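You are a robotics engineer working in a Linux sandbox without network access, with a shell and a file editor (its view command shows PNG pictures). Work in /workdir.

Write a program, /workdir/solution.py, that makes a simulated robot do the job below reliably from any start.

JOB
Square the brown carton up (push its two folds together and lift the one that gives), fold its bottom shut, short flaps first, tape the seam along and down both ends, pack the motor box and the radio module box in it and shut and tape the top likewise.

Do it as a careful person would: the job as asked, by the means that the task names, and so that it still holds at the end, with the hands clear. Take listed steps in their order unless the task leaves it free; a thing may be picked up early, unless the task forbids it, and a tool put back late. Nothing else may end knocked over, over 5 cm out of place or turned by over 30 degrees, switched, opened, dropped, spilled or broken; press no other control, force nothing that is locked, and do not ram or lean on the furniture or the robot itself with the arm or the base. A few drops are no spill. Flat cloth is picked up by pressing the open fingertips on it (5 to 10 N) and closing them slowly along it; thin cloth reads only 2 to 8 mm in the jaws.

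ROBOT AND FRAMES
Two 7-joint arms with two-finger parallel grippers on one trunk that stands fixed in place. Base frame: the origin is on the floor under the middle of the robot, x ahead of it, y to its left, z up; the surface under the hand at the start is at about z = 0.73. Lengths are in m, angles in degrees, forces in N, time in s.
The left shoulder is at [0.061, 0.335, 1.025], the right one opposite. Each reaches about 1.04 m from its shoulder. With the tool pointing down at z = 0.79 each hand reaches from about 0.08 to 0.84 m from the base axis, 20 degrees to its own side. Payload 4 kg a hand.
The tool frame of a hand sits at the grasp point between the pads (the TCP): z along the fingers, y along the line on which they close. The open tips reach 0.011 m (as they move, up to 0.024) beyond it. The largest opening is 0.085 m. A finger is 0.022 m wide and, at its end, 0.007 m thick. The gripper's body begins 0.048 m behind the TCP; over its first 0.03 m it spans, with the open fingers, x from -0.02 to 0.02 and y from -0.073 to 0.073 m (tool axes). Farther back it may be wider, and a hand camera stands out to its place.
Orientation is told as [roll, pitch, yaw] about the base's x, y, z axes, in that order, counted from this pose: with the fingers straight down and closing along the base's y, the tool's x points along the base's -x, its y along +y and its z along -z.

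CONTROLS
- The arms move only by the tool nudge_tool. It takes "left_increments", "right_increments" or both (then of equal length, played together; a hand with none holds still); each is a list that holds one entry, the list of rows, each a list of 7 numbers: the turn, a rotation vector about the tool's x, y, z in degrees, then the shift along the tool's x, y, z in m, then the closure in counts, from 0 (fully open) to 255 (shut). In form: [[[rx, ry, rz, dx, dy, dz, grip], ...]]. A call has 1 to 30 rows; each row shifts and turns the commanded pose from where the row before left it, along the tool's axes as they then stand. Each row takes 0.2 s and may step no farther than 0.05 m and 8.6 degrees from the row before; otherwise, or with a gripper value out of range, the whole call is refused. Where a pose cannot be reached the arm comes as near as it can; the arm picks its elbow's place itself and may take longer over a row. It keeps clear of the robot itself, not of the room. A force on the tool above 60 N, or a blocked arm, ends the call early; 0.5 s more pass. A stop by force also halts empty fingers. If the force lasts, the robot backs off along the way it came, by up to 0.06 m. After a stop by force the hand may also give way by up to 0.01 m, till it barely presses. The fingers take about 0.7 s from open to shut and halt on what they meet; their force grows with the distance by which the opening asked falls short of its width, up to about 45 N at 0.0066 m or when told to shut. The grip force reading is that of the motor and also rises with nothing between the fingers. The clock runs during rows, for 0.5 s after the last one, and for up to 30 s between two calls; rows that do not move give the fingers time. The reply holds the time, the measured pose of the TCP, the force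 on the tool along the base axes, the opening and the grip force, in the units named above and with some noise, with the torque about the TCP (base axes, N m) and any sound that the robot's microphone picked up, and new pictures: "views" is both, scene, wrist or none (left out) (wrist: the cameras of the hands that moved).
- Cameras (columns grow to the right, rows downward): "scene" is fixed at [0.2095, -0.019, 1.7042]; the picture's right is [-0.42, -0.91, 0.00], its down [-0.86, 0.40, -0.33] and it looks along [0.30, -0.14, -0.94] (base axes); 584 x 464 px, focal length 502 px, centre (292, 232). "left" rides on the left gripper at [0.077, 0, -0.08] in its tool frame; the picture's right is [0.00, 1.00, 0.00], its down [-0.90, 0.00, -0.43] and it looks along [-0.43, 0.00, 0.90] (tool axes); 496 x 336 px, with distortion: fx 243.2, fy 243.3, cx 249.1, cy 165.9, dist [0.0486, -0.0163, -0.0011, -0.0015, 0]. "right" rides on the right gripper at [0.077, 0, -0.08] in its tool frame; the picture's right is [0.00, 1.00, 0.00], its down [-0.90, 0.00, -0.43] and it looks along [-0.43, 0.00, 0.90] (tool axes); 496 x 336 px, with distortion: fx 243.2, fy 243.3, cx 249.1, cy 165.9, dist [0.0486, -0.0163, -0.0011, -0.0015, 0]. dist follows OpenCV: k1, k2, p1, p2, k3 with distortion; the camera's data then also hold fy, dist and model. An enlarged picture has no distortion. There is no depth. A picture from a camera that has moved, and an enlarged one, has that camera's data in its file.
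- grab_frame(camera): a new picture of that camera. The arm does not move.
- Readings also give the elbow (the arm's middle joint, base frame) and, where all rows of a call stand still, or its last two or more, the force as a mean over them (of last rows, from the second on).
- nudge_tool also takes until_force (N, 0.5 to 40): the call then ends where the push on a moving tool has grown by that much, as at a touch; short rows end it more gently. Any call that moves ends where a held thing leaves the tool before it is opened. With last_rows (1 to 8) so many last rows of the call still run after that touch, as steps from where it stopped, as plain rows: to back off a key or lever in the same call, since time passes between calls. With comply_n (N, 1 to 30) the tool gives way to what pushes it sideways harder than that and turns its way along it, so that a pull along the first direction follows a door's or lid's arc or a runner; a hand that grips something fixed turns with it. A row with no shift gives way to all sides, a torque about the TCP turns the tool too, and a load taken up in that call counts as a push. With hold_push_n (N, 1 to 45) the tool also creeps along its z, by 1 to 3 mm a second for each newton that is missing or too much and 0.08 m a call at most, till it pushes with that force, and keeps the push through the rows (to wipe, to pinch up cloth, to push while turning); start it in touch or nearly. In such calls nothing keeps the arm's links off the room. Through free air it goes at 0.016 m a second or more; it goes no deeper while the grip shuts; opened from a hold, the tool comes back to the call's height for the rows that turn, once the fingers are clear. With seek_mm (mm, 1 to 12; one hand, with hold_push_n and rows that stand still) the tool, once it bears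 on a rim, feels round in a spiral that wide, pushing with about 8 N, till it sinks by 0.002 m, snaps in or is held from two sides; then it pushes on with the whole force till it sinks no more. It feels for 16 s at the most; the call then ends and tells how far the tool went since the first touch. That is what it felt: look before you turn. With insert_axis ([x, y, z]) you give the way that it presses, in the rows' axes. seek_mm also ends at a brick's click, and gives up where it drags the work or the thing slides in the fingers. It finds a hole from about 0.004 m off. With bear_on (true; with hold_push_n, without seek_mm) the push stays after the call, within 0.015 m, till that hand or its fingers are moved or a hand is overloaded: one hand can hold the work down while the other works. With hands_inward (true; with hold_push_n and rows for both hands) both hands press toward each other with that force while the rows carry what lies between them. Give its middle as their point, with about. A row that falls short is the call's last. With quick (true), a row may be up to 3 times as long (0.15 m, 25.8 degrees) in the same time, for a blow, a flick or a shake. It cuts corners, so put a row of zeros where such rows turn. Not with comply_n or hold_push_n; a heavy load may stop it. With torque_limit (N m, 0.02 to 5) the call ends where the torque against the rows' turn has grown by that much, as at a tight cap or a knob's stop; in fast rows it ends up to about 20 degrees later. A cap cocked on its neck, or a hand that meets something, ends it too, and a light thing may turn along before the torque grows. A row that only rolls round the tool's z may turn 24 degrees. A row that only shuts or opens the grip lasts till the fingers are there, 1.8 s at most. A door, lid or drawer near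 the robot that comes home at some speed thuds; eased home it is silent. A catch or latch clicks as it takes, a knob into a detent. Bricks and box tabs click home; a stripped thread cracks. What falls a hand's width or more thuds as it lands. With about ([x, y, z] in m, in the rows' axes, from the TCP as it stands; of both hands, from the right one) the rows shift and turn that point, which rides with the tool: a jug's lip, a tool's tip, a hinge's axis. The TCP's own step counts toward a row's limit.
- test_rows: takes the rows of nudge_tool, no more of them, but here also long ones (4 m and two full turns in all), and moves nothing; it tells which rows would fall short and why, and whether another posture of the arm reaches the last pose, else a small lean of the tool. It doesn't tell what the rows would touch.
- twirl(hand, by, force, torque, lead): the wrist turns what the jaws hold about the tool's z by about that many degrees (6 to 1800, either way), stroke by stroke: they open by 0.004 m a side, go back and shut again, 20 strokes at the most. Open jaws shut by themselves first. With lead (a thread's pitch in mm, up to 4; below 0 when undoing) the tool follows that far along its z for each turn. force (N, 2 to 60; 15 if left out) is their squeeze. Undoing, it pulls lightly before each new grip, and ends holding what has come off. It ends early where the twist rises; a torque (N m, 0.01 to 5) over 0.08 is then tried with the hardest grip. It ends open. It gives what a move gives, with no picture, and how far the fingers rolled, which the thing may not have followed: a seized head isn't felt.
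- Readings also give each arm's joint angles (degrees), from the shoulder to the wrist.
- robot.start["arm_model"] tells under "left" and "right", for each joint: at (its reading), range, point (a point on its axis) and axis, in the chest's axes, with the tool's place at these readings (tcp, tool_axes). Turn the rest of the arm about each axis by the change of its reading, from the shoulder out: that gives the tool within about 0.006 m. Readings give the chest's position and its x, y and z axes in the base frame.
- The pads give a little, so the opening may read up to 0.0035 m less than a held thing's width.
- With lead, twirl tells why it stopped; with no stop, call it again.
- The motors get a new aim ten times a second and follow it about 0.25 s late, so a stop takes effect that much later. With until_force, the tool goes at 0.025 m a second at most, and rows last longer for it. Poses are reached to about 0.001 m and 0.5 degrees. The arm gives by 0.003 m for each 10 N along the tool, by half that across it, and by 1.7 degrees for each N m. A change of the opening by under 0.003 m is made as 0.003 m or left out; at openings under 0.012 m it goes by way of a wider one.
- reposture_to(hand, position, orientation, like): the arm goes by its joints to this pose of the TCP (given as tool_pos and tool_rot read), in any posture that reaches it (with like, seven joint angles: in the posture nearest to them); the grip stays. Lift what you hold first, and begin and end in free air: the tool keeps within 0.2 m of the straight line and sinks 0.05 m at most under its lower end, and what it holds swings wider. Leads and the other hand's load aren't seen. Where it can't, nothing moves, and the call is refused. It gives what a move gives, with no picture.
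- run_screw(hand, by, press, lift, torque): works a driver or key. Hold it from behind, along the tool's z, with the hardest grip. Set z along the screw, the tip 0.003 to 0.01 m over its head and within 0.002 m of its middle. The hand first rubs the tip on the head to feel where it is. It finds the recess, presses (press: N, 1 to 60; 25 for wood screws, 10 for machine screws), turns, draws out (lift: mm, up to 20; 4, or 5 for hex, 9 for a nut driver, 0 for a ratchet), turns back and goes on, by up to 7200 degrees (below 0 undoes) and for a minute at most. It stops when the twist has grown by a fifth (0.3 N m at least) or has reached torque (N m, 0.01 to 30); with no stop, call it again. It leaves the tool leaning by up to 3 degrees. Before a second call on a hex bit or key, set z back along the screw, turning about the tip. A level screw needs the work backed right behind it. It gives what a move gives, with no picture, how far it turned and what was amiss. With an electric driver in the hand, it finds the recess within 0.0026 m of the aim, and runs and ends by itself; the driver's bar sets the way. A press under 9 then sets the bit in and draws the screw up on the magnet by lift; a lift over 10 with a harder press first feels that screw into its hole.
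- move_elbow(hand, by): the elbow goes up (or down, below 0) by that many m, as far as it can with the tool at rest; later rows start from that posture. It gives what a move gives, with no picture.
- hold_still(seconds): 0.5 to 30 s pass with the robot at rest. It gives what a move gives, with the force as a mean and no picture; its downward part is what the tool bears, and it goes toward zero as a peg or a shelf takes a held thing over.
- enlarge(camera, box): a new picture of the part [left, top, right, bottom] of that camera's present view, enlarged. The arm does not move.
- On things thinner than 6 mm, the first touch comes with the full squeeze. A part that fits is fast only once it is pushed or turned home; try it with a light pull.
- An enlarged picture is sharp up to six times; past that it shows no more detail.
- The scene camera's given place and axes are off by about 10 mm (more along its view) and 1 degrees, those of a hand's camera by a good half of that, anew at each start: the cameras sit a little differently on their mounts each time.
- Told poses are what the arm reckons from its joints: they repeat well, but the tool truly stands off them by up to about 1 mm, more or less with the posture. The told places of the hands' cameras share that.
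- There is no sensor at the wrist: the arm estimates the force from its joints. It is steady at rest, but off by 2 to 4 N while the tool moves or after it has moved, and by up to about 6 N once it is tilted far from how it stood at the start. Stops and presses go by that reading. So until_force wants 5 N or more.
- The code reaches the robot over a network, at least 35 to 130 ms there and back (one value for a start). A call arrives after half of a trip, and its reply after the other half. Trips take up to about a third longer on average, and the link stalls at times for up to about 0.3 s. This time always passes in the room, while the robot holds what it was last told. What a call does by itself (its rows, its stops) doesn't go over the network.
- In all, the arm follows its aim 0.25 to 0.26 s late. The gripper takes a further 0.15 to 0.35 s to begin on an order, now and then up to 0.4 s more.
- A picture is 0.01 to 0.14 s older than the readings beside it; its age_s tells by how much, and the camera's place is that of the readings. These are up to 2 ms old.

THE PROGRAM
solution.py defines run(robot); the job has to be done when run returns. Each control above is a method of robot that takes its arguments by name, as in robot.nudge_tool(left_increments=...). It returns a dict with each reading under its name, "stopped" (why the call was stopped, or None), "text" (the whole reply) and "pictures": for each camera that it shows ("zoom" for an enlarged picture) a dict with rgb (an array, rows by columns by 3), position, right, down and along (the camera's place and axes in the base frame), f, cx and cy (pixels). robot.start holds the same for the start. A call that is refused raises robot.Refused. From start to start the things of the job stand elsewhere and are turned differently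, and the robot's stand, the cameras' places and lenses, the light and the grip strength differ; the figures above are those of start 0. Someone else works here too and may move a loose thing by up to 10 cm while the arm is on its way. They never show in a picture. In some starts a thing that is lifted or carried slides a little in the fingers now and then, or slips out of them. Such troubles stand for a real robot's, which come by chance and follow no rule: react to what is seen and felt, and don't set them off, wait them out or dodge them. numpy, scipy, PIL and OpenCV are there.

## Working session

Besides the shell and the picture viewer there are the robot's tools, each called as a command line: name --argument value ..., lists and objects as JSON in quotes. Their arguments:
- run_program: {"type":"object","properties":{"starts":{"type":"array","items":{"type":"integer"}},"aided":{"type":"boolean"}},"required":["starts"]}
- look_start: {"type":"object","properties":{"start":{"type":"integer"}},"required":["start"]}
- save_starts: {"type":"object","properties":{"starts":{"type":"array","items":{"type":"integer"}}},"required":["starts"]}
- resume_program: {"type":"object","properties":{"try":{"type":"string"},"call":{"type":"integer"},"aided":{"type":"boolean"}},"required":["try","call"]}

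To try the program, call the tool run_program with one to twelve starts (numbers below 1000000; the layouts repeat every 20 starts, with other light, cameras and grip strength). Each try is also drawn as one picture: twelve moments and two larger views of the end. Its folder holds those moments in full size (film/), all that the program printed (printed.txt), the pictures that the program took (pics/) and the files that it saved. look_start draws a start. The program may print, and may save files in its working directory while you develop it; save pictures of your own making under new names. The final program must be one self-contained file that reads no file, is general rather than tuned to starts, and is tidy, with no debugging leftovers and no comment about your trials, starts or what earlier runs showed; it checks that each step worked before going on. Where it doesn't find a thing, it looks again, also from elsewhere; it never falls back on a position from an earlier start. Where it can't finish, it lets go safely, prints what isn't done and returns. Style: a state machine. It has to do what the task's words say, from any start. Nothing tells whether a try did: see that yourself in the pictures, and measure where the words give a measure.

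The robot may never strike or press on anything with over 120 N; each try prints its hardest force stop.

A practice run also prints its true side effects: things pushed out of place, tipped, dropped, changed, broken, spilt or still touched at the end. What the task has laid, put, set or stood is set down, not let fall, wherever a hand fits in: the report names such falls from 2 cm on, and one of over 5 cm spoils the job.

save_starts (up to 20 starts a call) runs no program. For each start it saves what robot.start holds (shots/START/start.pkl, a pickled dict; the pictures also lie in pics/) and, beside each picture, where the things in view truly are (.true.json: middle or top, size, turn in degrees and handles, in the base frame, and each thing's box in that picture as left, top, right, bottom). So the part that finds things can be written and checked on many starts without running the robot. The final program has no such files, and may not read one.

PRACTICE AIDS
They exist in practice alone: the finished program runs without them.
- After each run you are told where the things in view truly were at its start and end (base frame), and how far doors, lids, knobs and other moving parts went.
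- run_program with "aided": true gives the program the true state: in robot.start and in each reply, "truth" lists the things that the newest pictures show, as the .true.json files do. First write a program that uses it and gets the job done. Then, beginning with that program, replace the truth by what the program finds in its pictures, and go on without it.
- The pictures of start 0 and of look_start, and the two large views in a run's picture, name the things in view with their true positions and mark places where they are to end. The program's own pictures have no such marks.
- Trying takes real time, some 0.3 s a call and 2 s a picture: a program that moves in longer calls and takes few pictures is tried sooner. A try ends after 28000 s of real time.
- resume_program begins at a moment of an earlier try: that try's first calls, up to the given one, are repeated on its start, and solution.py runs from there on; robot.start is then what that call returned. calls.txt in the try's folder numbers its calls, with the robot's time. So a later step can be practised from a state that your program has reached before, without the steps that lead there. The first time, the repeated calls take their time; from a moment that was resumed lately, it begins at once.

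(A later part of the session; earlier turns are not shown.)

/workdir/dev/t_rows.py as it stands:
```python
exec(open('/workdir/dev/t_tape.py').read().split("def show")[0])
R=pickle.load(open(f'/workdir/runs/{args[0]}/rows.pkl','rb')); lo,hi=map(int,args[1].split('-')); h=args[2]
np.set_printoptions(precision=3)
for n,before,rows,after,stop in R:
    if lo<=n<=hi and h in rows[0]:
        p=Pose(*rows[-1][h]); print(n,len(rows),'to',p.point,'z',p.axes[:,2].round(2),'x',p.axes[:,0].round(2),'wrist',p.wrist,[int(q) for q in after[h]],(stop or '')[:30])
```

```bash
cd /workdir; sed -n '/\[236\]/,/\[257\]/p' runs/084_start38/log.txt | cut -c1-330 | head -40; python3 dev/t_rows.py 084_start38 240-257 right | cut -c1-200; grep -n "site" runs/084_start38/log.txt runs/084_start43/log.txt | cut -c1-250
```

```text
      [236] run_gun l lag [ 1. -2.  9.] F [ 0. -0. 12.]
        [237] roller [104.   0. -42.] 78 FR [ 6.9  2.3 -7.5] Mz -0.82 FL [-3.  0. 11.] w 0.0227 J6 95 rip
        [238] roller [107.   1.   5.] 79 FR [ 0.7  2.9 -4.9] Mz -0.21 FL [-0. -0. 11.] w 0.022 J6 96 rip
        [239] roller [95. -0. 18.] 80 FR [ 1.1  3.4 -7.9] Mz 0.08 FL [-0.  0. 11.] w 0.022 J6 96 
        [240] roller [69.  2. 13.] 79 FR [2.  1.8 0.7] Mz -0.11 FL [-0.  1. 10.] w 0.022 J6 96 rip
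        [241] roller [42.  2. 13.] 79 FR [1.1 3.1 0.2] Mz -0.0 FL [-0.  1. 10.] w 0.022 J6 96 rip
      [248] run_gun l lag [-0. -1. 10.] F [-3. -0. 15.]
        [253] roller [-103.    1.    4.] 24 FR [ 1.1  2.1 -2.5] Mz -0.75 FL [-3. -0. 15.] w 0.0224 J6 76 rip rip rip rip rip rip rip rip
      [256] stop: stopped in row 4 (right hand): the arm was blocked (upper arm on something outside); the commanded pose is now the measured one
      at [('tape', 1552), ('run_gun', 1642), ('swing', 1610)] (array([ 0.495, -0.069,  0.914]), [31, 34, 1, 93, -40, 40, -96]) (array([ 0.189, -0.158,  0.964]), [-77, 83, -57, 144, -13, 37, 31])
setback: an arm was stopped: stopped in row 4 (right hand): the arm was blocked (upper arm on something outside); the commanded pose is now the measured one
      [257] stop: stopped in row 1 (right hand): the arm was blocked (upper arm on something outside); the commanded pose is now the measured one
240 11 to [ 0.549 -0.123  1.096] z [-0.12  0.99  0.08] x [ 0.16  0.1  -0.98] wrist [ 0.585 -0.429  1.071] [-20, 50, -16, 86, -73, 96, -35] 
241 7 to [ 0.523 -0.126  1.096] z [-0.12  0.99  0.08] x [ 0.16  0.1  -0.98] wrist [ 0.559 -0.432  1.071] [-20, 47, -15, 92, -73, 96, -31] 
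243 9 to [ 0.523 -0.126  1.096] z [-0.12  0.99  0.08] x [ 0.16  0.1  -0.98] wrist [ 0.559 -0.432  1.071] [-20, 48, -15, 92, -73, 96, -31] 
249 12 to [ 0.452 -0.133  1.093] z [-0.13  0.99  0.08] x [ 0.36  0.12 -0.93] wrist [ 0.493 -0.439  1.069] [-24, 43, -16, 105, -69, 96, -10] 
250 12 to [ 0.383 -0.14   1.08 ] z [-0.15  0.99  0.07] x [ 0.54  0.14 -0.83] wrist [ 0.429 -0.445  1.059] [-29, 41, -16, 117, -64, 94, 10] 
251 11 to [ 0.324 -0.146  1.061] z [-0.16  0.99  0.06] x [ 0.68  0.15 -0.71] wrist [ 0.373 -0.451  1.042] [-33, 41, -17, 127, -59, 90, 29] 
252 11 to [ 0.268 -0.152  1.036] z [-0.17  0.98  0.05] x [ 0.81  0.17 -0.57] wrist [ 0.321 -0.457  1.021] [-38, 44, -16, 135, -53, 84, 49] 
253 11 to [ 0.223 -0.157  1.009] z [-0.18  0.98  0.04] x [ 0.89  0.18 -0.42] wrist [ 0.278 -0.461  0.998] [-42, 49, -15, 142, -48, 76, 66] 
254 9 to [ 0.19  -0.16   0.977] z [-0.18  0.98  0.02] x [ 0.96  0.18 -0.22] wrist [ 0.247 -0.464  0.971] [-72, 74, -51, 145, -26, 42, 45] 
256 8 to [ 0.177 -0.161  0.94 ] z [-0.19  0.98  0.01] x [ 0.98  0.18 -0.09] wrist [ 0.234 -0.466  0.938] [-77, 83, -57, 144, -13, 37, 31] stopped in row 4 (right hand):
257 4 to [ 0.189 -0.158  1.038] z [-0.18  0.98  0.02] x [ 0.97  0.18 -0.19] wrist [ 0.243 -0.463  1.033] [-77, 83, -58, 144, -10, 36, 28] stopped in row 1 (right hand):
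runs/084_start38/log.txt:5:   edge 0.194 leaflet [ 0.66  -0.249] 4 0.25 cloth [0.277 0.133 0.498 0.611] flat [ 0.46  -0.127] site [ 0.48 -0.13] 8 0.024
runs/084_start43/log.txt:5:   edge 0.194 leaflet [ 0.612 -0.173] -10 0.282 cloth [0.283 0.184 0.498 0.687] flat [ 0.445 -0.076] site [0.42 0.04] 20 0.002
```

```bash
cd /workdir; cat src/e_poses.py src/f_bench.py
```

```text
# ---------------------------------------------------------------------------------- poses

FAR_SLOPE, NEAR_SLOPE = 80, 5  # of the gun's handle, at the two ends of the carton
BESIDE, PASSING_HEIGHT = -0.125, 0.85  # where the roller passes the carton: across it, and up


def pressing_poses(flat, height):
    """Closed fingertips on the flat carton, far enough apart to steer it."""
    return both(lambda hand: touching(flat.at(-SIDE[hand] * 0.09, 0, 0.011 + height), Z,
                                      leaning(heading(SIDE[hand] * 70), 14), SHUT))


def squaring_poses(flat, angle, back=0.0):
    """The right hand bars one fold; the left one straddles the other, raised by this angle."""
    squeeze = np.interp(angle, [0, 1, 2, 4, 6, 8, 10, 20, 30, 50, 70], [2, 14, 22, 27, 27, 18, 14, 8, 5, 3, 2])
    squeeze = squeeze / 1000 - back

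    lean, width, wall = 20, 0.04, 2 * HALF_LENGTH
    fold = flat.at(0.03 - wall * cosd(angle) - CARD * sind(angle), 0,
                   CARD + wall * sind(angle) - CARD * cosd(angle) * (angle > 0))
    height = (TABLE + wall * sind(angle) - width * sind(lean)
              + np.interp(angle, [0, 10, 45, 80, 110], [0.0143, 0.0135, 0.005, 0.003, 0.005]))
    under = max(0, fold[2] - height) * min(sind(lean) / cosd(lean), cosd(angle) / sind(max(angle, 1)))
    axes = frame(-Z * cosd(lean) + flat.e * sind(lean), flat.n)
    lifter = (at_height(fold + (under + squeeze) * flat.e, height) - fingertip(width) * axes[:, 2]
              + width / 2 * (flat.e * cosd(lean) + Z * sind(lean)))

    bar_lean, bar_width = np.interp(angle, [40, 85], [0, 24]), 0.0485
    rise = 0.002 + 0.022 * sind(bar_lean)
    along = 0.17 + CARD * angle / 90 - squeeze - (angle > 40) * (rise - CARD) * cosd(angle) / sind(max(angle, 30))
    bar_axes = leaning(flat.e, bar_lean)
    bar = flat.at(along, 0, rise) + 0.011 * bar_axes[:, 0] - fingertip(bar_width) * bar_axes[:, 2]
    return {"left": Pose(lifter, axes, width), "right": Pose(bar, bar_axes, bar_width)}


def pinching_poses(place, angle, gap):
    """Closed fingertips against both long walls, turned by this angle about the line between them."""
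    camera_side = spin(place.n, angle) @ place.e

    def pose(hand):
        out = SIDE[hand] * place.n
        axes = spin(camera_side, SIDE[hand] * 20 * cosd(angle) + place.yaw * sind(angle)) @ frame(-out, camera_side)
        return touching(place.centre + (HALF_WIDTH + CARD + gap) * out, out, axes, SHUT)
    return both(pose)


def on_flap(hinge, out, angle, radius):
    """A point on the outer face of a flap that is folded by this angle, and the normal there."""
    normal = out * cosd(angle) + Z * sind(angle)
    return hinge + radius * (Z * cosd(angle) - out * sind(angle)) + 0.002 * normal, normal


def end_for(top, hand):
    """The way to the hand's end of the carton: the near end for the hand that it stands in front of."""
    return np.sign(0.1 - top.centre[1]) * SIDE[hand] * top.e


def short_flap_pose(top, hand, angle):
    out = end_for(top, hand)
    axes = spin(end_for(top, "right"), np.interp(angle, [0, 70, 130], [22, 8, 4])) @ leaning(out, 6)
    radius = np.interp(angle, [60, 125], [0.05, 0.045])
    return touching(*on_flap(top.at(0, 0, -0.0055) + 0.102 * out, out, angle, radius), axes, SHUT)


def long_flap_pose(top, hand, angle):
    """The fingertips press on the flap's edge while its crease is stiff, so that the carton does not slide."""
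    out = SIDE[hand] * top.n
    point, normal = on_flap(top.at(0, SIDE[hand] * 0.072, -0.0015), out, angle,
                            np.interp(angle, [25, 50, 80], [FLAP - 0.004, 0.048, 0.042]))
    overlap = np.interp(angle, [0, 25, 45], [0.011, 0.0065, 0])
    return touching(point - overlap * normal, normal, leaning(out, 30), OPEN)


def keeping_pose(top, height):
    """One finger on each short flap."""
    return touching(top.at(0, 0.03, height), Z, leaning(top.n), OPEN)


def straddling_pose(top, height):
    """One finger on each long flap, at the near end of the seam."""
    return touching(top.at(-0.075, 0, height), Z, frame(-Z * cosd(10) + top.e * sind(10), top.e), 0.06)


def steadying_pose(top, height, across=0.053):
    """Both fingers on the left long flap, clear of the tape."""
    return touching(top.at(0.02, across, height), Z, leaning(top.n, 30), OPEN)


def gun_axes(yaw, slope, roll):
    """The gun's axes: at a roll of 0 it lies on its side, at 90 its roller is level."""
    return spin(Z, yaw) @ spin(Y, slope) @ spin(X, roll + 180)


def resting_pose(nose, slope, roll):
    """The gun with the lower end of its roller resting on the table at this place."""
    axes = gun_axes(nose.yaw, slope, roll)
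    rim = ROLLER_RADIUS * np.linalg.norm(axes[:2, 2]) + 0.003 * (slope > 0)
    return Pose(nose.at(0, 0, rim) - axes @ (ROLLER + GUN_GRIP_HEIGHT * Z), axes, SHUT)


def gun_pose(top, along, up, slope, across=0.0):
    """The gun's roller at this point, with its handle rising toward the robot by the slope."""
    axes = gun_axes(top.yaw, slope, 90)
    return Pose(top.at(along, across, up) - axes @ ROLLER, axes, SHUT)


def passing_pose(top):
    """The gun on its way round the far corner of the carton, turned so as to spare the wrist."""
    return gun_pose(Place(at_height(top.at(0.125, BESIDE), PASSING_HEIGHT), top.yaw - 10), 0, 0, FAR_SLOPE)


def rolling_pose(top, along, up, facing, slope, force):
    """The aim that presses the roller on a point of the carton with this force, as the arm gives."""
    normal = top.e * cosd(facing) + Z * sind(facing)
    pose = gun_pose(top, along, up, slope).shifted(ROLLER_RADIUS * normal)
    swing = np.cross(top.n, pose.axes @ ROLLER)
    return pose.shifted(-force * (vec(0.0011, 0.0011, 0.0005) * normal + 0.05 * (swing @ normal) * swing))


def paths_of(poses):
    """From a list of poses for both hands to a list for each hand."""
    return {hand: [entry[hand] for entry in poses] for hand in poses[0]}


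# ---------------------------------------------------------------------------------- bench

LEAFLET_HALF_WIDTH, LEAFLET_HEIGHT, LEAFLET_LEAN = 0.21, 0.265, 30
CLOTH_HEIGHT = 0.045
SHOULDER_RADIUS = 0.068
# The ys and yaws at which the gun can pass to the right of its arm's shoulder, and to the left.
SITES = ((np.arange(-0.2, 0.07, 0.01), range(5, 27, 3)), (np.arange(0.16, 0.21, 0.01), (-2, 1, 4)))
END_WALL = HALF_LENGTH + 0.004
TAPE_LEG = 0.045
# Balls (x, y, z, radius) that cover a hand and the gun in it, in the tool's axes.
HAND_BALLS = np.array([(0, 0, 0, 0.03), (0, 0.05, -0.06, 0.025), (0, -0.05, -0.06, 0.025),
                       (0.077, 0, -0.08, 0.03), (0, 0, -0.09, 0.046), (0, 0, -0.13, 0.046), (0, 0, -HAND, 0.048)])
GUN_BALLS = np.array([(*GUN_SEAT.moved(ROLL), ROLL_RADIUS + 0.005), (*GUN_SEAT.moved(ROLLER), 0.03)])


def balls_of(pose, balls=HAND_BALLS):
    return np.column_stack([pose.point + balls[:, :3] @ pose.axes.T, balls[:, 3]])


def landmarks(views):
    """Points in space that show in two of the views."""
    sift, points = cv2.SIFT_create(contrastThreshold=0.02), [np.zeros((0, 3))]
    marks = [sift.detectAndCompute((160 * view.light).clip(0, 255).astype(np.uint8), 1 - view.hidden)
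             for view in views]
    for first, second in itertools.combinations(range(len(views)), 2):
        if min(len(marks[first][0]), len(marks[second][0])) < 10:
            continue
        matches = [best for best, other in cv2.BFMatcher().knnMatch(marks[first][1], marks[second][1], k=2)
                   if best.distance < 0.75 * other.distance]
        if len(matches) < 4:
            continue
        eye, rays = views[first].rays(np.array([marks[first][0][m.queryIdx].pt for m in matches]))
        other_eye, others = views[second].rays(np.array([marks[second][0][m.trainIdx].pt for m in matches]))
        normals = np.cross(rays, others)
        parallax = np.linalg.norm(normals, axis=1) + 1e-9
        depth = np.sum(np.cross(other_eye - eye, others) * normals, axis=1) / parallax ** 2
        meeting = (np.abs(normals @ (other_eye - eye)) < 0.004 * parallax) & (parallax > 0.2) & (depth > 0.1)
        points.append((eye + rays * depth[:, None])[meeting])
    return np.vstack(points)


class Bench:
    """What stands in the way on the table, and the places that this leaves for the work."""

    def __init__(self, views, shoulders, carton, gun):
        self.shoulders = shoulders
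        self.right_end = gun.centre[1] - 0.14
        self.edge = self._find_edge(views)
        self.leaflet, self.leaflet_half_width = self._find_leaflet(views)
        self.cloth = self._find_cloth(views, carton)
        self.flat_place = self._plan_flat_place()
        self._wrists, self._tools, self._balls = self._work_envelope()
        self.site = max((Place(vec(x, y, TABLE), yaw) for x in np.arange(0.36, 0.55, 0.01)
                         for ys, yaws in SITES for y in ys for yaw in yaws),
                        key=lambda site: min(self.margin(site), 0.029) - 0.0002 * abs(site.yaw - 14)
                        - 0.01 * np.linalg.norm(site.centre - self.flat_place.centre))

    @staticmethod
    def _find_edge(views):
        """The x at which the views most often turn bright: the table's front edge."""
        xs = np.arange(0.12, 0.42, 0.004)
        grid = np.array([[[(x + y * sind(skew), y, TABLE) for x in xs] for y in np.arange(-0.45, 0.45, 0.02)]
                         for skew in range(-2, 3)])
        votes = 0
        for view in views:
            pixels = view.project(grid)
            bare = view.sample(view.hidden | view.mask(("card",)), pixels, 1) == 0
            light = np.where(bare, view.sample(view.light, pixels), np.nan)
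            votes += np.sum(light[..., 3:] > np.maximum(1.08 * light[..., :-3], 0.7), axis=1)
        return xs[votes.max(axis=0).argmax()] + 0.006

    @staticmethod
    def _find_cloth(views, carton):
        """The least and the greatest x and y of the clothes that lie to the left of the carton."""
        rims = [patch.rim for view in views for patch in view.patches(("orange",), TABLE + 0.03)
                if patch.area > 0.006 and patch.middle[1] > carton.centre[1] + 0.2]
        return np.percentile(np.vstack(rims), [2, 98], axis=0) if rims else None

    @staticmethod
    def _find_leaflet(views):
        """The middle of the foot of the leaflet that leans back behind the work, and its half width."""
        points = landmarks(views)
        height = points[:, 2] - TABLE
        feet = (points - np.outer(height, X * sind(LEAFLET_LEAN) / cosd(LEAFLET_LEAN) + Z))[
            (height > 0.03) & (height < LEAFLET_HEIGHT) & (points[:, 0] > 0.45)]

        def on_line(place):
            return np.abs(place.local(feet)[:, 0]) < 0.01

        line = max((Place(vec(x, 0, TABLE), yaw) for x in np.arange(0.45, 0.95, 0.005)
                    for yaw in range(-20, 21, 2)), key=lambda place: on_line(place).sum())
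        along, across, _ = line.local(feet[on_line(line)]).T
        if len(across) < 40:
            raise Setback("the leaflet was not found")
        right, left = np.percentile(across, [1, 99])
        unseen = max(0, 2 * LEAFLET_HALF_WIDTH - 0.03 - (left - right))
        return Place(line.at(np.median(along), (left + right) / 2), line.yaw), LEAFLET_HALF_WIDTH + unseen / 2

    def clearance(self, balls):
        """The least distance of these balls from the leaflet and the cloth."""
        along, across, up = self.leaflet.local(balls[:, :3]).T
        distance = np.max([up * sind(LEAFLET_LEAN) - along * cosd(LEAFLET_LEAN), up - LEAFLET_HEIGHT,
                           np.abs(across) - self.leaflet_half_width], axis=0)
        if self.cloth is not None:
            beside = np.maximum(self.cloth[0] - balls[:, :2], balls[:, :2] - self.cloth[1]).max(axis=1)
            distance = np.minimum(distance, np.maximum(beside, up - CLOTH_HEIGHT))
        return np.min(distance - balls[:, 3])

    def evasion(self, pose, with_gun):
        """How far a hand in this pose has to give way, back and up, to pass clear of things."""
        balls = balls_of(pose, np.vstack([HAND_BALLS, GUN_BALLS]) if with_gun else HAND_BALLS)
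        return next(way for way in np.arange(0, 1, 0.005)
                    if self.clearance(balls + way * np.append(BACK_AND_UP, 0)) > 0.015)

    def drawn_back(self, place, points, gap):
        """The place, moved toward the robot until these points of it clear what stands behind."""
        for _ in range(40):
            balls = np.column_stack([placed([points], place)[0], np.zeros(len(points))])
            if self.clearance(balls) > gap:
                break
            place = place._replace(centre=place.centre - 0.005 * X)
        return place

    def gun_way(self, gun, carton):
        """The gun's poses from where it lies to where it is held on edge beside the carton.

        It is too heavy at the nose to be held out flat, so it is rolled on edge before that leaves the table.
        """
        outline = vec((0, 0, 0.02), (-0.04, 0.08, 0.02))
        start = Place(gun.at(ROLLER[0], -ROLLER[1]), gun.yaw)

        def beside(roll):
            return self.drawn_back(Place(carton.at(0.02, -0.095 - 0.117 * cosd(roll)), carton.yaw), outline, 0.03)

        end = beside(0)
        slide = [self.drawn_back(Place(start.centre + share * (end.centre - start.centre),
                                       start.yaw + share * wrap(end.yaw - start.yaw)), outline, 0.03)
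                 for share in np.linspace(0, 1, 12)]
        return ([resting_pose(start, slope, 0) for slope in (0, 2)] + [resting_pose(nose, 6, 0) for nose in slide]
                + [resting_pose(beside(roll), 6 + roll / 4, roll) for roll in range(5, 80, 5)]
                + [gun_pose(carton, 0.02, 0.04, 35, BESIDE)])

    def _plan_flat_place(self):
        y = 0.1 if self.cloth is None else min(0.1, self.cloth[0, 1] - 0.26)
        rim = np.array([(along, 0.12, 0) for along in np.linspace(-0.17, 0.17, 9)])
        return self.drawn_back(Place(vec(max(0.46, self.edge + 0.15), y, TABLE), -90), rim, 0.025)

    def _work_envelope(self):
        """Wrists and balls of the poses that limit where the standing carton can be worked on."""
        pinch = paths_of([pinching_poses(Place(0.82 * Z, 0), 0, 0.03), pinching_poses(Place(0.885 * Z, 0), 90, 0.03)])
        stations = ((0.125, -TAPE_LEG, FAR_SLOPE), (0.04, 0.012, FAR_SLOPE), (-0.1, 0.012, 25),
                    (-0.125, 0, NEAR_SLOPE), (-0.125, -TAPE_LEG, NEAR_SLOPE))
        gun = [gun_pose(Place(height * Z, 0), *station) for height in TOP.values() for station in stations]
        gun = [GUN_SEAT.hand(pose) for pose in gun + [passing_pose(Place(0 * Z, 0))]]
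        poses = {"left": pinch["left"][:1], "right": pinch["right"] + gun}
        corners = np.column_stack([block(TABLE * Z, END_WALL * X, HALF_WIDTH * Y, 0 * Z), np.full(8, 0.01)])
        balls = [balls_of(pose) for pose in pinch["left"] + poses["right"]] + [balls_of(pose, GUN_BALLS) for pose in gun]
        tools = np.array([pose.axes[:, 2] for pose in poses["right"]])
        return both(lambda hand: np.array([pose.wrist for pose in poses[hand]])), tools, np.vstack(balls + [corners])

    def margin(self, site):
        """By how much the work on a carton at this place stays within reach and clear of things."""
        ground = site.level(0)
        wrists = both(lambda hand: placed([self._wrists[hand]], ground)[0] - self.shoulders[hand])
        reach = np.linalg.norm(np.vstack(list(wrists.values())), axis=1)
        elbows = elbow_for(wrists["right"])
        rightmost = self.shoulders["right"][1] + np.minimum(wrists["right"], elbows)[:, 1].min()
        bend = np.sum((wrists["right"] - elbows) / FOREARM * (self._tools @ spin(Z, site.yaw).T), axis=1).min()
        balls = np.column_stack([placed([self._balls[:, :3]], ground)[0], self._balls[:, 3]])
        near_corner = min(site.at(-END_WALL, side * HALF_WIDTH)[0] for side in (1, -1))
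        self.parts = (reach.min() - 0.245, 0.728 - reach.max(), self.clearance(balls),
                   near_corner - self.edge + 0.005, rightmost - 0.05 - self.right_end, 0.2 * (bend - cosd(120)),
                   np.min(np.linalg.norm((balls[:, :3] - self.shoulders["right"])[:, :2], axis=1) - balls[:, 3]) - SHOULDER_RADIUS)
        return min(self.parts)

    def parking_spot(self, taken):
        """A free place for a box, to the left of the work and near the left shoulder."""
        def free(point):
            return (self.clearance(np.array([(*point, 0.07)])) > 0
                    and all(np.linalg.norm((point - other)[:2]) > 0.115 for other in taken))
        spots = [vec(x, y, TABLE) for x in np.arange(max(0.38, self.edge + 0.1), 0.8, 0.01)
                 for y in self.flat_place.centre[1] + np.arange(0.3, 0.6, 0.01)]
        return Place(min(filter(free, spots), key=lambda point: np.linalg.norm(point - self.shoulders["left"])), 0)
```

```bash
cd /workdir; ls runs/084_start38 | head -30; grep -n -E "^ *25[2-7]\b" runs/084_start38/calls.txt | cut -c1-260; cat dev/t_rows.py; cat dev/hook.py | head -80
```

```text
calls.txt
film
film.png
job_0.pkl
job_104.pkl
job_123.pkl
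job_151.pkl
job_155.pkl
job_172.pkl
job_194.pkl
job_262.pkl
job_267.pkl
job_272.pkl
job_277.pkl
job_282.pkl
job_42.pkl
job_87.pkl
log.txt
pics
printed.txt
rows.pkl
solution.py
views.pkl
252:252 463.0 s nudge_tool
253:253 465.8 s nudge_tool
254:254 468.4 s nudge_tool
255:255 469.3 s move_elbow
256:256 472.2 s nudge_tool
257:257 473.3 s nudge_tool
exec(open('/workdir/dev/t_tape.py').read().split("def show")[0])
R=pickle.load(open(f'/workdir/runs/{args[0]}/rows.pkl','rb')); lo,hi=map(int,args[1].split('-')); h=args[2]
np.set_printoptions(precision=3)
for n,before,rows,after,stop in R:
    if lo<=n<=hi and h in rows[0]:
        p=Pose(*rows[-1][h]); print(n,len(rows),'to',p.point,'z',p.axes[:,2].round(2),'x',p.axes[:,0].round(2),'wrist',p.wrist,[int(q) for q in after[h]],(stop or '')[:30])


# ---- DEV HOOK
import pickle as _pk, traceback as _tb, time as _time, os as _os
np.set_printoptions(precision=3, suppress=True, linewidth=200)
_VERBOSE=True; _T={}; _LOG=[]; _N=[0]; _FRESH=set()
import sys as _sys, types as _types
_m=_types.ModuleType('sol'); _sys.modules['sol']=_m
for _c in (Place,Camera,Bench,Pose,Seat): _c.__module__='sol'; setattr(_m,_c.__name__,_c)
_JOB=[None]
def _CARRY(): return _JOB[0] and 'left' in _JOB[0].arms.carrying or _JOB[0] and _JOB[0].arms.measured('right').width<0.01 and _JOB[0].arms.carrying
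class _Spy:
    def __init__(s,r):
        s._r=r; s.start=dict(r.start); s.Refused=r.Refused; s.note(r.start)
        if s.start['time_s']>0.5:
            z=_pk.load(open('/workdir/shots/0/start.pkl','rb')); s.start.setdefault('arm_model',z['arm_model']); s.start.update(pictures=z['pictures'])
            s.start.setdefault('chest position',z['chest position'])
    def note(s,r):
        t=r.get('truth')
        if t:
            t=t['things'] if isinstance(t,dict) else t
            _T.update({x['name']:x for x in t}); _FRESH.update(x['name'] for x in t)
    def __getattr__(s,n):
        def f(**k):
            _N[0]+=1; r=getattr(s._r,n)(**k); s.note(r)
            if r.get('time_s',0)>1700: raise _Abort()
            if n=='reposture_to': print(f'      [{_N[0]}] reposture',k['hand'],[int(q) for q in r[k['hand']+'_joint angles']])
            if n=='grab_frame': _LOG.append((_N[0],k['camera'],r['pictures'][k['camera']]))
            for l in r['text'].split('\n'):
                if 'short by' in l or (l.startswith('heard') and set(l[7:].split(', '))-{'rip'}): print(f'      [{_N[0]}]',l[:150])
            if r.get('stopped') and not ('held thing left' in r['stopped'] and not _CARRY()): print(f'      [{_N[0]}] stop:',r['stopped'][:130])
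            return r
        return f
def _truth(kind):
    if kind.name in BOXES: t=_T[kind.name]; return vec(*t['centre']),t['yaw'],90
    if kind is GUN: t=_T['red tape gun']; return vec(*t['centre'])+spin(Z,t['yaw'])@vec(-0.047,-0.017,0),t['yaw'],360
    t=_T['brown carton']
    if kind is FLAT: return vec(*t['centre'])+0.07*heading(t['yaw']),t['yaw'],360
    if 'brown carton back wall' in _T and 'brown carton back wall' in _FRESH: return (vec(*t['centre'])+vec(*_T['brown carton back wall']['centre']))/2,t['yaw'],90
    return vec(*t['centre']),t['yaw'],90
def _flaps(): return ' '.join(sorted(''.join(w[0] for w in k.split()[2:]).upper()+f"{t['now']:.0f}" for k,t in _T.items() if 'now' in t and k in _FRESH))
_recognise=recognise
def recognise(views,kinds,place,radius=0.13):
    t0=_time.process_time(); s=_recognise(views,kinds,place,radius); e=''
    try: c,y,p=_truth(s.kind); e=f"err {(1000*(s.place.centre-c))[:2].round(1)} {wrap(s.place.yaw-y,p):.1f} "+(_flaps() if len(s.angles) and (s.score<0.8 or _VERBOSE) else '')
    except KeyError: pass
    print(f"   [{_N[0]}] saw {s.kind.name} {s.place.centre[:2]} {s.place.yaw:.1f} {s.angles.round(0)} q={s.score:.2f} moved {1000*np.linalg.norm(s.place.centre-place.centre):.0f} {e} ({_time.process_time()-t0:.1f}s)")
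    _FRESH.clear(); return s
def _wrap_state(name):
    f=getattr(Job,name)
    def g(self):
        _JOB[0]=self; a=self.arms; print(f"   [{_N[0]}] t={a.reading['time_s']:.0f}",*[[int(q) for q in a.reading[h+'_joint angles']] for h in SIDE])
        try: _pk.dump({k:v for k,v in self.__dict__.items() if k not in('robot','arms','views')}|{'state':name},open(f'job_{_N[0]}.pkl','wb'))
        except Exception as e: print('pickle',e)
        try: r=f(self)
        except Setback as e:
            _SETBACKS[0]+=1
            if _SETBACKS[0]>=_MAXSET: print('setback',e); raise _Abort()
            print('      at',[(x.name,x.lineno) for x in _tb.extract_tb(e.__traceback__)[1:4]],*[(a.measured(h).point,[int(q) for q in a.reading[h+'_joint angles']]) for h in SIDE]); raise
        if name=='survey':
            b=self.bench; print('   cams',*[(c.error*[1000,1000,1000,1,1,1,1]).round(1) for c in self.cameras.values()]); print(f'   edge {b.edge:.3f} leaflet',b.leaflet.centre[:2],b.leaflet.yaw,round(b.leaflet_half_width,3),'cloth',None if b.cloth is None else b.cloth.ravel(),'flat',b.flat_place.centre[:2],'site',b.site.centre[:2],b.site.yaw,round(b.margin(b.site),3))
        if name=='tape': print('   heard',{k:a.heard.count(k) for k in set(a.heard)})
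        return r
    setattr(Job,name,g)
for _s in State:
    if hasattr(Job,_s.name.lower()): _wrap_state(_s.name.lower())
_run=run
def _show(a,tag=''):
    print('     ',tag,*[f"{h[0]} lag {(1000*a.lag(h)).round(1)} F {a.force(h).round(1)} w {a.measured(h).width}" for h in SIDE],_flaps())
def _resumed(robot,run,n):
    job=Job(robot); d=_pk.load(open(f'/workdir/runs/{run}/job_{n}.pkl','rb')); st=d.pop('state'); job.__dict__.update(d); _N[0]=n
    if job.bench: job.arms.evasion=lambda hand,pose: job.bench.evasion(pose,hand=='right' and hand in job.arms.carrying)
    for h in SIDE:
        if job.arms.aim[h].width>0.083: job.arms.aim[h]=job.arms.aim[h].opened(OPEN)
    return job,State[st.upper()]
class _Abort(BaseException): pass
_SETBACKS=[0]; _MAXSET=6
def run(robot):
    out=_sys.stdout; _sys.stdout=open('log.txt','w',buffering=1)
    try:
```

```bash
cd /workdir; sed -n 80,140p dev/hook.py | cut -c1-260; cat dev/all.sh; ls dev; cat dev/sites.py | cut -c1-250
```

```text
    try:
        if 'experiment' in globals(): experiment(_Spy(robot))
        else: _run(_Spy(robot))
    except _Abort: print('ABORTED')
    except Exception: _tb.print_exc(file=_sys.stdout); print('CRASH',file=out)
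    finally: _sys.stdout=out; _pk.dump(_LOG,open('views.pkl','wb')); _pk.dump(_ROWS,open('rows.pkl','wb'))
_move=Arms.move
def _move2(self,paths,step=0.04,turn=8.0,rest=0,touch=None):
    r=_move(self,paths,step,turn,rest,touch)
    if max(np.linalg.norm(self.lag(h)) for h in paths)>0.006 or max(np.linalg.norm(self.force(h)) for h in paths)>9:
        fr=_sys._getframe(1); fr.f_code.co_name!='sweep' and print(f'      [{_N[0]}] {fr.f_code.co_name}',*[f"{h[0]} lag {(1000*self.lag(h)).round(0)} F {self.force(h).round(0)}" for h in paths])
    return r
Arms.move=_move2
_still=still_there
def still_there(views,sighting):
    ex=fo=0
    for view in views:
        o=Outline(view,sighting.solids); ex+=len(o.pixels); d=np.linalg.norm(view.position-np.vstack(sighting.solids),axis=1).min()
        o.snap(view.mask(sighting.kind.colours),round(0.007*view.focal[0]/max(d,0.1))); fo+=len(o.pixels)
    print(f'      [{_N[0]}] confirm {sighting.kind.name} {fo}/{ex}'); return _still(views,sighting)
_ROWS=[]; _play=Arms._play
def _play2(self,rows,limits):
    before={h:(tuple(self.aim[h]),self.reading[h+'_joint angles']) for h in SIDE}; _play(self,rows,limits)
    _ROWS.append((_N[0],before,[{h:tuple(p) for h,p in r.items()} for r in rows],{h:self.reading[h+'_joint angles'] for h in SIDE},self.reading['stopped']))
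    for h in rows[0]:
        q=self.reading[h+'_joint angles']
        if self.reading[h+'_elbow'][2]<0.98 or abs(q[5])>112 or max(abs(q[i]) for i in(0,2,4,6))>168: print(f'      [{_N[0]}] joints',h,[int(x) for x in q],'elbow',self.reading[h+'_elbow'])
Arms._play=_play2

def _state(job,robot,tag,save=False):
    a=job.arms; top=job.carton.level(TOP[job.upright]); B=spin(Z,top.yaw); _FRESH.clear(); pic=robot.grab_frame(camera='scene')
    m=a.measured('right'); roller=top.local(m.point+m.axes@ROLLER); t=_T['brown carton']; c=top.local(vec(*t['centre']))
    slope=math.degrees(math.atan2(-m.axes[2,0],m.axes[:,0]@top.e))
    print(tag,'roller',(1000*roller).round(1),round(slope,1),'FR',(a.force('right')@B).round(1),'M',(vec(*a.reading['right_moment'])@B).round(2),'FL',(a.force('left')@B).round(1),'wall',(1000*c).round(),t['yaw'],'gun',(1000*top.local(vec(*_T['red tape gun']['c
_guide=Job.guide_gun
def _guide2(self,*p,**k):
    a=self.arms; n=len(a.heard); _guide(self,*p,**k); top=self.carton.level(TOP[self.upright]); B=spin(Z,top.yaw); m=a.measured('right'); G=m.axes@spin(Y,-self.seat.droop)
    print(f'        [{_N[0]}] roller',(1000*top.local(m.point+m.axes@self.seat.moved(ROLLER))).round(),round(math.degrees(math.atan2(-G[2,0],G[:,0]@top.e))),'FR',(a.force('right')@B).round(1),'Mz',round(vec(*a.reading['right_moment'])@G[:,2],2),'FL',(a.force('
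Job.guide_gun=_guide2
_cont=contents
def contents(views,carton):
    r=_cont(views,carton); print('   inside',r,{n:(1000*carton.local(vec(*_T[n]['centre']))).round() for n in BOXES if n in _T}); return r

_seat=seat_of_gun
def seat_of_gun(view,hand):
    s=_seat(view,hand); t=_T.get('red tape gun')
    if s is None: print('      seat not found'); return s
    print(f'      [{_N[0]}] seat',(1000*s.slide).round(1),round(s.droop,1),'roller',(1000*(s.moved(ROLLER)-GUN_SEAT.moved(ROLLER))).round(1),'true centre',t and (1000*(vec(*t['centre'])-hand.point)@hand.axes).round(1)); return s

def _legs(job,robot):
    job.see_carton(*standing(job.upright,[90,45],[90])); top=job.carton.level(TOP[job.upright]); ims=[]
    ends = both(lambda hand: end_for(top, hand))
    views = job.look(both(lambda hand: viewing(top.at(0, 0, -0.03) + 0.1 * ends[hand], unit(ends[hand] + 1.2 * SIDE[hand] * top.n), 58, 0.25)))
_bare=bare_share
def bare_share(views,points,normal,aside):
    r=_bare(views,points,normal,aside); print('      bare',round(r,2),'cos',[round(float(unit(v.position-points.mean(axis=0))@normal),2) for v in views]); return r
cd /workdir; (python3 dev/dry.py -r $1 0 1 2 3 4 5 6 7 8 9 > /tmp/a.txt &  python3 dev/dry.py -r $1 10 11 12 13 14 15 16 17 18 19 > /tmp/b.txt; wait); cat /tmp/a.txt /tmp/b.txt | grep -v 'T rJ6hi=117$' | sed 's/: site.*calls=[0-9]* \[\]//' | cut -c1-150 | awk '/^==/{h=$0;if(length($0)>8){print;h=""};next}{if(h)print h;h="";print}'
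all.sh
brief.sh
c2.py
c3.py
cart.py
col.py
collect.py
dry.py
e1.py
e10.py
e11.py
e12.py
e13.py
e14.py
e15.py
e16.py
e17.py
e2.py
e3.py
e4.py
e5.py
e6.py
e7.py
e8.py
e9.py
ed.py
gun.py
hook.py
ik.py
layouts.py
lib.py
load.py
off.py
pics.py
sites.py
st.py
t1.py
t2.py
t3.py
t4.py
t5.py
t6.py
t7.py
t8.py
t9.py
t_bare.py
t_box.py
t_first.py
t_flat.py
t_legs.py
t_reg.py
t_rows.py
t_s12.py
t_s5.py
t_seat.py
t_seatstat.py
t_tape.py
t_up.py
tail.py
x.py
x_far.py
import sys
a=sys.argv; sys.argv=['x']; __name__='x'
exec(open('/workdir/dev/dry.py').read())
for i in range(20):
    T=truth(i); ts=T.get('folded orange t-shirt',{'centre':[0.44,0.27,0]})['centre']
    t=T.get('carton leaflet',{'centre':[ts[0]+0.32,ts[1]-0.55,0],'yaw':-90}); lf=Place(at_height(vec(*t['centre'])-0.0975*heading(t['yaw']+90),TABLE),t['yaw']+90)
    g=T.get('red tape gun',{'centre':[ts[0]+0.05,ts[1]-0.87,0],'yaw':10})
    class B(Bench):
        _find_edge=staticmethod(lambda v: ts[0]-0.2); _find_leaflet=staticmethod(lambda v:(lf,0.22))
        _find_cloth=staticmethod(lambda v,c: np.array([[ts[0]-0.115,ts[1]-0.125],[ts[0]+0.105,ts[1]+0.38]]))
    b=B([],Arms(FakeRobot(i)).shoulder,None,Place(vec(*g['centre']),0))
    print(i,'T',np.round(ts[:2],2),'foot',lf.centre[:2].round(2),round(lf.yaw),'end %.2f wall %.2f'%(b.right_end,ts[1]-1.06),'flat',b.flat_place.centre[:2].round(2),'site',b.site.centre[:2].round(2),b.site.yaw,round(b.margin(b.site),3),'near far clea
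```

View /workdir/runs/084_start38/film.png

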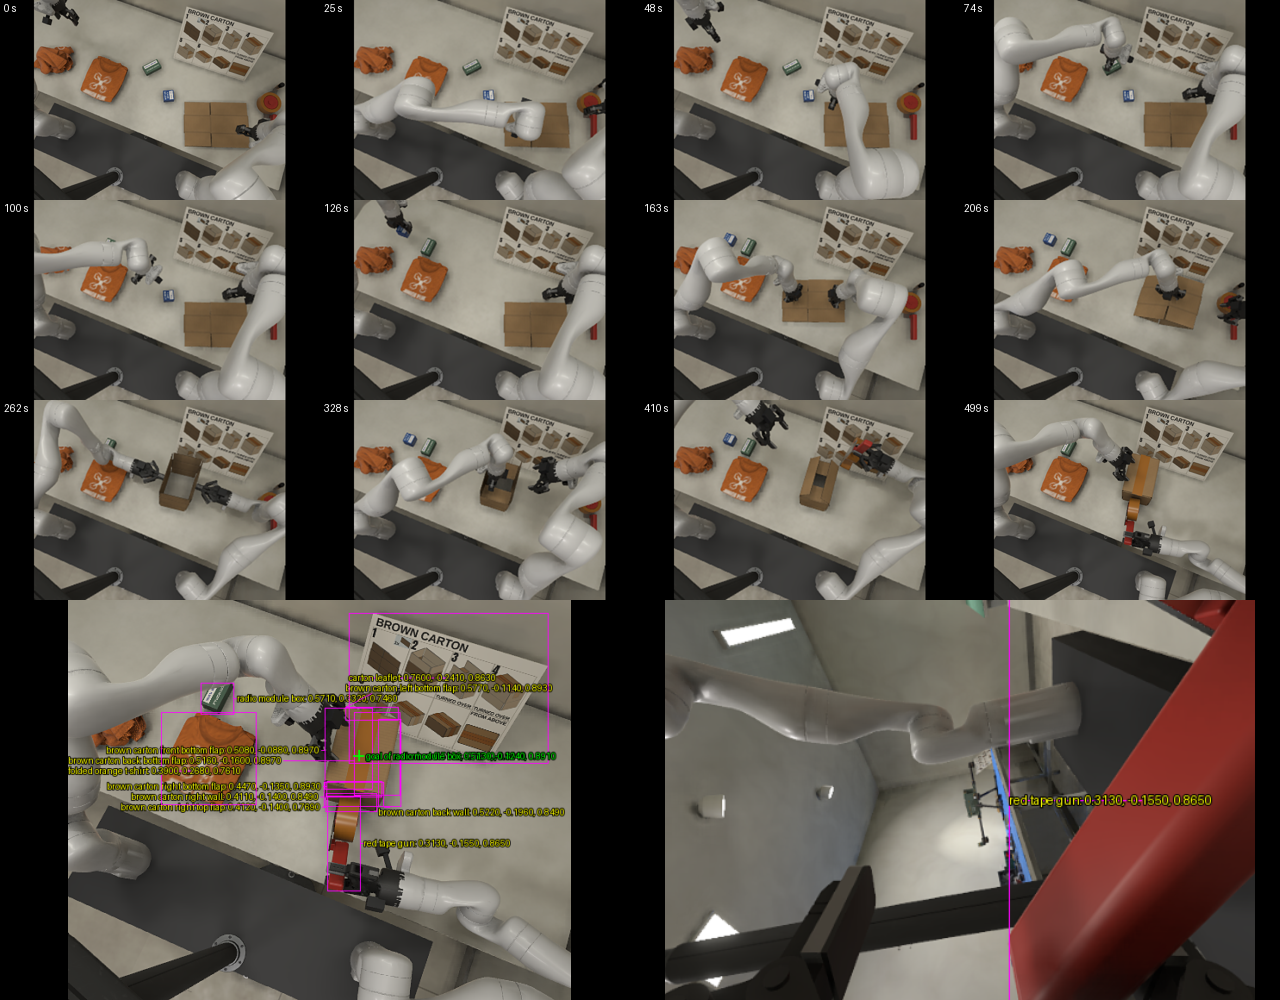

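```bash
cd /workdir; grep -E "saw (standing|carton|open|box|tube|flat)|saw .*carton|seat|^[a-z]" runs/084_start38/log.txt | head -32 | cut -c1-170; echo; grep -E "saw .*carton|seat|^[a-z]" runs/084_start43/log.txt | head -40 | tail -26| cut -c1-170; python3 dev/sites.py | cut -c1-200
```

```text
find the things
   [12] saw flat carton [ 0.396 -0.39 ] -69.1 [] q=0.81 moved 4 err [11.2 -3.2] -0.1  (1.6s)
move the boxes out of the way
lay the flat carton ready
   [92] saw flat carton [ 0.385 -0.386] -69.4 [] q=0.92 moved 0 err [ 0.3 -0. ] -0.4  (0.2s)
square the carton up
   [107] saw flat carton [ 0.461 -0.127] -86.3 [] q=0.97 moved 1 err [0.1 1. ] -0.3  (0.4s)
stand the carton bottom up
   [131] saw opened carton [ 0.466 -0.209] 3.3 [87.] q=0.93 moved 18 err [-0.4 -0.5] 0.3 BBF0 BTF0 BW93 FBF0 FTF0 LBF0 LTF0 LW87 RBF0 RTF0 RW87 (0.4s)
stand the carton bottom up
   [155] saw upturned carton [ 0.478 -0.131] 6.4 [92.  4.  1.  4.  5.] q=0.85 moved 2 err [-0.8 -0.4] 0.4 BBF0 BTF0 BW88 FBF0 FTF0 LBF0 LTF0 LW92 RBF0 RTF0 RW92 (0.4s)
fold the short flaps
   [158] saw upturned carton [ 0.479 -0.131] 6.6 [92.  4.  1.  0.  3.] q=0.89 moved 1 err [-0.3 -0. ] 0.6 BBF0 BTF0 BW88 FBF0 FTF0 LBF0 LTF0 LW92 RBF0 RW92 (0.7s)
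fold the long flaps
   [179] saw upturned carton [ 0.482 -0.13 ] 6.3 [88.  1. 59. -2. 60.] q=0.94 moved 4 err [ 0.3 -0.5] 0.3 BBF0 BTF0 BW92 FBF0 FTF0 LBF58 LTF0 LW88 RBF60 RTF0 RW88 (3.2s)
tape the seam
   [197] saw upturned carton [ 0.482 -0.13 ] 5.9 [89. 42. 68. 41. 70.] q=0.92 moved 1 err [-0.1 -1. ] -0.1 BBF40 BTF-0 BW92 FBF40 FTF1 LBF87 LTF0 LW88 RBF87 RTF0 RW88 (1.
      [215] seat [-5.8  0.9  2.3] -11.4 roller [0.7 0.9 3.3] true centre [ 42.  -18.7  -7.3]
      [231] seat [-2.2  1.2  1.2] -4.4 roller [ 7.3  1.2 24.8] true centre [ 45.9 -16.8  -3.4]
setback: an arm was stopped: stopped in row 4 (right hand): the arm was blocked (upper arm on something outside); the commanded pose is now the measured one
setback: an arm was stopped: stopped in row 1 (right hand): the arm was blocked (upper arm on something outside); the commanded pose is now the measured one
setback: an arm was stopped: stopped in row 1 (right hand): the arm was blocked; the commanded pose is now the measured one
setback: an arm was stopped: stopped in row 2 (right hand): the arm was blocked (upper arm on something outside); the commanded pose is now the measured one
setback: an arm was stopped: stopped in row 2 (right hand): the arm was blocked (upper arm on something outside); the commanded pose is now the measured one
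tape the seam
setback: an arm was stopped: stopped in row 2 (right hand): the arm was blocked (upper arm on something outside); the commanded pose is now the measured one
setback: an arm was stopped: stopped in row 2 (right hand): the arm was blocked (upper arm on something outside); the commanded pose is now the measured one
setback: an arm was stopped: stopped in row 2 (right hand): the arm was blocked (upper arm on something outside); the commanded pose is now the measured one
setback: an arm was stopped: stopped in row 1 (right hand): the arm was blocked (upper arm on something outside); the commanded pose is now the measured one
setback: an arm was stopped: stopped in row 1 (right hand): the arm was blocked (upper arm on something outside); the commanded pose is now the measured one
tape the seam
setback: an arm was stopped: stopped in row 2 (right hand): the arm was blocked (upper arm on something outside); the commanded pose is now the measured one

   [179] saw upturned carton [0.413 0.038] 18.4 [89. -1. 60.  3. 60.] q=0.88 moved 7 err [0.2 1.1] 1.4 BBF0 BTF0 BW91 FBF0 FTF0 LBF62 LTF0 LW89 RBF56 RTF0 RW89 (3.5s)
tape the seam
   [197] saw upturned carton [0.412 0.038] 18.6 [89. 40. 70. 42. 70.] q=0.95 moved 1 err [1.1 0.7] 0.6 BBF39 BTF0 BW90 FBF41 FTF1 LBF86 LTF0 LW90 RBF86 RTF0 RW90 (1.9s)
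      [213] seat [-6.6  0.1  1.6] -10.8 roller [0.2 0.1 4.5] true centre [ 38.7 -17.2  -7. ]
      [227] seat [-6.2  0.7  1.1] -5.4 roller [ 3.1  0.7 21.6] true centre [ 40.5 -17.7  -4.6]
setback: the tape did not take hold
      seat not found
tape the seam
   [294] saw upturned carton [0.413 0.04 ] 18.9 [89. 91. 81. 91. 79.] q=0.91 moved 2 err [0.7 1.2] 0.9 BBF90 BTF1 BW90 FBF90 FTF1 LBF90 LTF0 LW90 RBF90 RTF0 RW90 (1.8s)
      [310] seat [-6.2  0.2  2.3] -11.9 roller [-0.2  0.2  1.6] true centre [ 39.4 -17.2  -7.7]
      [324] seat [-6.2  0.6  0.5] -6.0 roller [ 2.9  0.6 18.9] true centre [ 41.3 -17.   -5.4]
setback: the tape did not take hold
      [340] seat [0.5 1.5 0.3] -0.5 roller [10.6  1.5 36.8] true centre [ 46.9 -16.2  -1.8]
tape the seam
   [361] saw upturned carton [0.413 0.041] 19.0 [89. 91. 80. 91. 78.] q=0.91 moved 0 err [1.1 1. ] 1.0 BBF90 BTF1 BW90 FBF90 FTF1 LBF90 LTF0 LW90 RBF90 RTF0 RW90 (1.8s)
      [377] seat [-6.  -0.1  1.2] -10.8 roller [ 0.8 -0.1  4.1] true centre [ 40.  -16.9  -7.7]
      [391] seat [-4.3  0.8  0.4] -5.8 roller [ 4.8  0.8 19.6] true centre [ 42.2 -17.9  -5.8]
setback: the tape did not take hold
setback: an arm could not follow its path
setback: an arm could not follow its path
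tape the seam
   [443] saw upturned carton [0.416 0.042] 18.8 [89. 91. 81. 91. 79.] q=0.93 moved 4 err [0.4 1.2] 0.8 BBF90 BTF1 BW91 FBF90 FTF0 LBF90 LTF0 LW89 RBF90 RTF0 RW89 (1.9s)
setback: the tape gun was not found
tape the seam
   [466] saw upturned carton [0.416 0.042] 18.9 [89. 91. 79. 91. 77.] q=0.93 moved 0 err [0.5 1. ] 0.9 BBF90 BTF1 BW91 FBF90 FTF0 LBF90 LTF0 LW89 RBF90 RTF0 RW89 (1.8s)
setback: the tape gun was not found
0 T [0.49 0.27] foot [ 0.73 -0.28] -4 end -0.77 wall -0.79 flat [ 0.46 -0.12] site [ 0.51 -0.13] 5 0.03 near far clear edge wall J6 body [ 36.  94.  36. 115. 154.  30.  82.]
1 T [0.39 0.32] foot [ 0.62 -0.23] -7 end -0.67 wall -0.74 flat [ 0.46 -0.07] site [ 0.43 -0.12] 14 0.012 near far clear edge wall J6 body [ 17. 141.  12. 127.  60.  17.  13.]
2 T [0.54 0.37] foot [ 0.76 -0.18] 0 end -0.64 wall -0.69 flat [ 0.49 -0.02] site [ 0.49 -0.02] 14 0.032 near far clear edge wall J6 body [ 37.  82.  32.  37. 146.  39. 111.]
3 T [0.39 0.32] foot [ 0.63 -0.09] -10 end -0.66 wall -0.74 flat [ 0.45 -0.07] site [ 0.46 -0.12] 11 0.02 near far clear edge wall J6 body [ 23. 123.  20. 160.  61.  22.  40.]
4 T [0.44 0.32] foot [ 0.7 -0.3] 6 end -0.67 wall -0.74 flat [ 0.46 -0.07] site [ 0.49 -0.07] 11 0.029 near far clear edge wall J6 body [ 29.  97.  29. 140. 118.  33.  86.]
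5 T [0.44 0.42] foot [ 0.65 -0.13] 10 end -0.62 wall -0.64 flat [0.46 0.03] site [ 0.46 -0.04] 17 0.028 near far clear edge wall J6 body [ 35.  95.  28. 105. 108.  30.  83.]
6 T [0.39 0.42] foot [ 0.67 -0.16] 2 end -0.57 wall -0.64 flat [0.46 0.03] site [ 0.48 -0.04] 14 0.029 near far clear edge wall J6 body [ 35.  88.  29. 177.  57.  35.  97.]
7 T [0.39 0.42] foot [ 0.55 -0.13] 1 end -0.63 wall -0.64 flat [0.39 0.03] site [0.42 0.17] 4 0.002 near far clear edge wall J6 body [  4. 153.   2. 126. 312.  29. 120.]
8 T [0.44 0.27] foot [ 0.63 -0.19] -3 end -0.79 wall -0.79 flat [ 0.46 -0.12] site [ 0.44 -0.11] 14 0.019 near far clear edge wall J6 body [ 22. 129.  19.  87. 196.  19.  30.]
9 T [0.54 0.47] foot [ 0.76 -0.08] 0 end -0.54 wall -0.59 flat [0.49 0.08] site [0.49 0.06] 14 0.037 near far clear edge wall J6 body [ 40.  68.  38.  37. 128.  57. 157.]
10 T [0.49 0.32] foot [ 0.77 -0.2 ] -1 end -0.72 wall -0.74 flat [ 0.46 -0.07] site [ 0.49 -0.07] 11 0.029 near far clear edge wall J6 body [ 35.  91.  29.  90. 171.  33.  91.]
11 T [0.49 0.32] foot [ 0.73 -0.29] -4 end -0.70 wall -0.74 flat [ 0.46 -0.07] site [ 0.49 -0.07] 11 0.029 near far clear edge wall J6 body [ 35.  91.  29.  90. 154.  33.  91.]
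12 T [0.49 0.42] foot [ 0.76 -0.05] 5 end -0.51 wall -0.64 flat [0.46 0.03] site [0.48 0.03] 14 0.03 near far clear edge wall J6 body [ 30.  80.  32.  77.  65.  50. 140.]
13 T [0.49 0.37] foot [ 0.73 -0.11] -11 end -0.57 wall -0.69 flat [ 0.46 -0.02] site [ 0.48 -0.02] 14 0.032 near far clear edge wall J6 body [ 32.  87.  32.  77.  74.  39. 108.]
14 T [0.44 0.47] foot [0.64 0.04] 11 end -0.54 wall -0.59 flat [0.45 0.08] site [0.46 0.06] 17 0.029 near far clear edge wall J6 body [ 29.  80.  33. 105. 134.  52. 145.]
15 T [0.54 0.32] foot [ 0.76 -0.23] 0 end -0.69 wall -0.74 flat [ 0.49 -0.07] site [ 0.49 -0.07] 11 0.029 near far clear edge wall J6 body [ 35.  91.  29.  40. 143.  33.  91.]
16 T [0.44 0.47] foot [ 0.69 -0.03] 3 end -0.48 wall -0.59 flat [0.46 0.08] site [0.48 0.06] 14 0.031 near far clear edge wall J6 body [ 31.  77.  38. 127.  64.  57. 147.]
17 T [0.49 0.37] foot [ 0.71 -0.18] 0 end -0.58 wall -0.69 flat [ 0.46 -0.02] site [ 0.48 -0.02] 14 0.032 near far clear edge wall J6 body [ 34.  85.  32.  77.  90.  39. 109.]
18 T [0.39 0.27] foot [ 0.61 -0.28] 0 end -0.76 wall -0.79 flat [ 0.46 -0.12] site [ 0.43 -0.12] 14 0.017 near far clear edge wall J6 body [ 21. 135.  20. 127. 156.  17.  18.]
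19 T [0.49 0.37] foot [ 0.74 -0.26] -2 end -0.62 wall -0.69 flat [ 0.46 -0.02] site [ 0.48 -0.03] 14 0.029 near far clear edge wall J6 body [ 29.  92.  38.  77. 113.  37.  98.]
```

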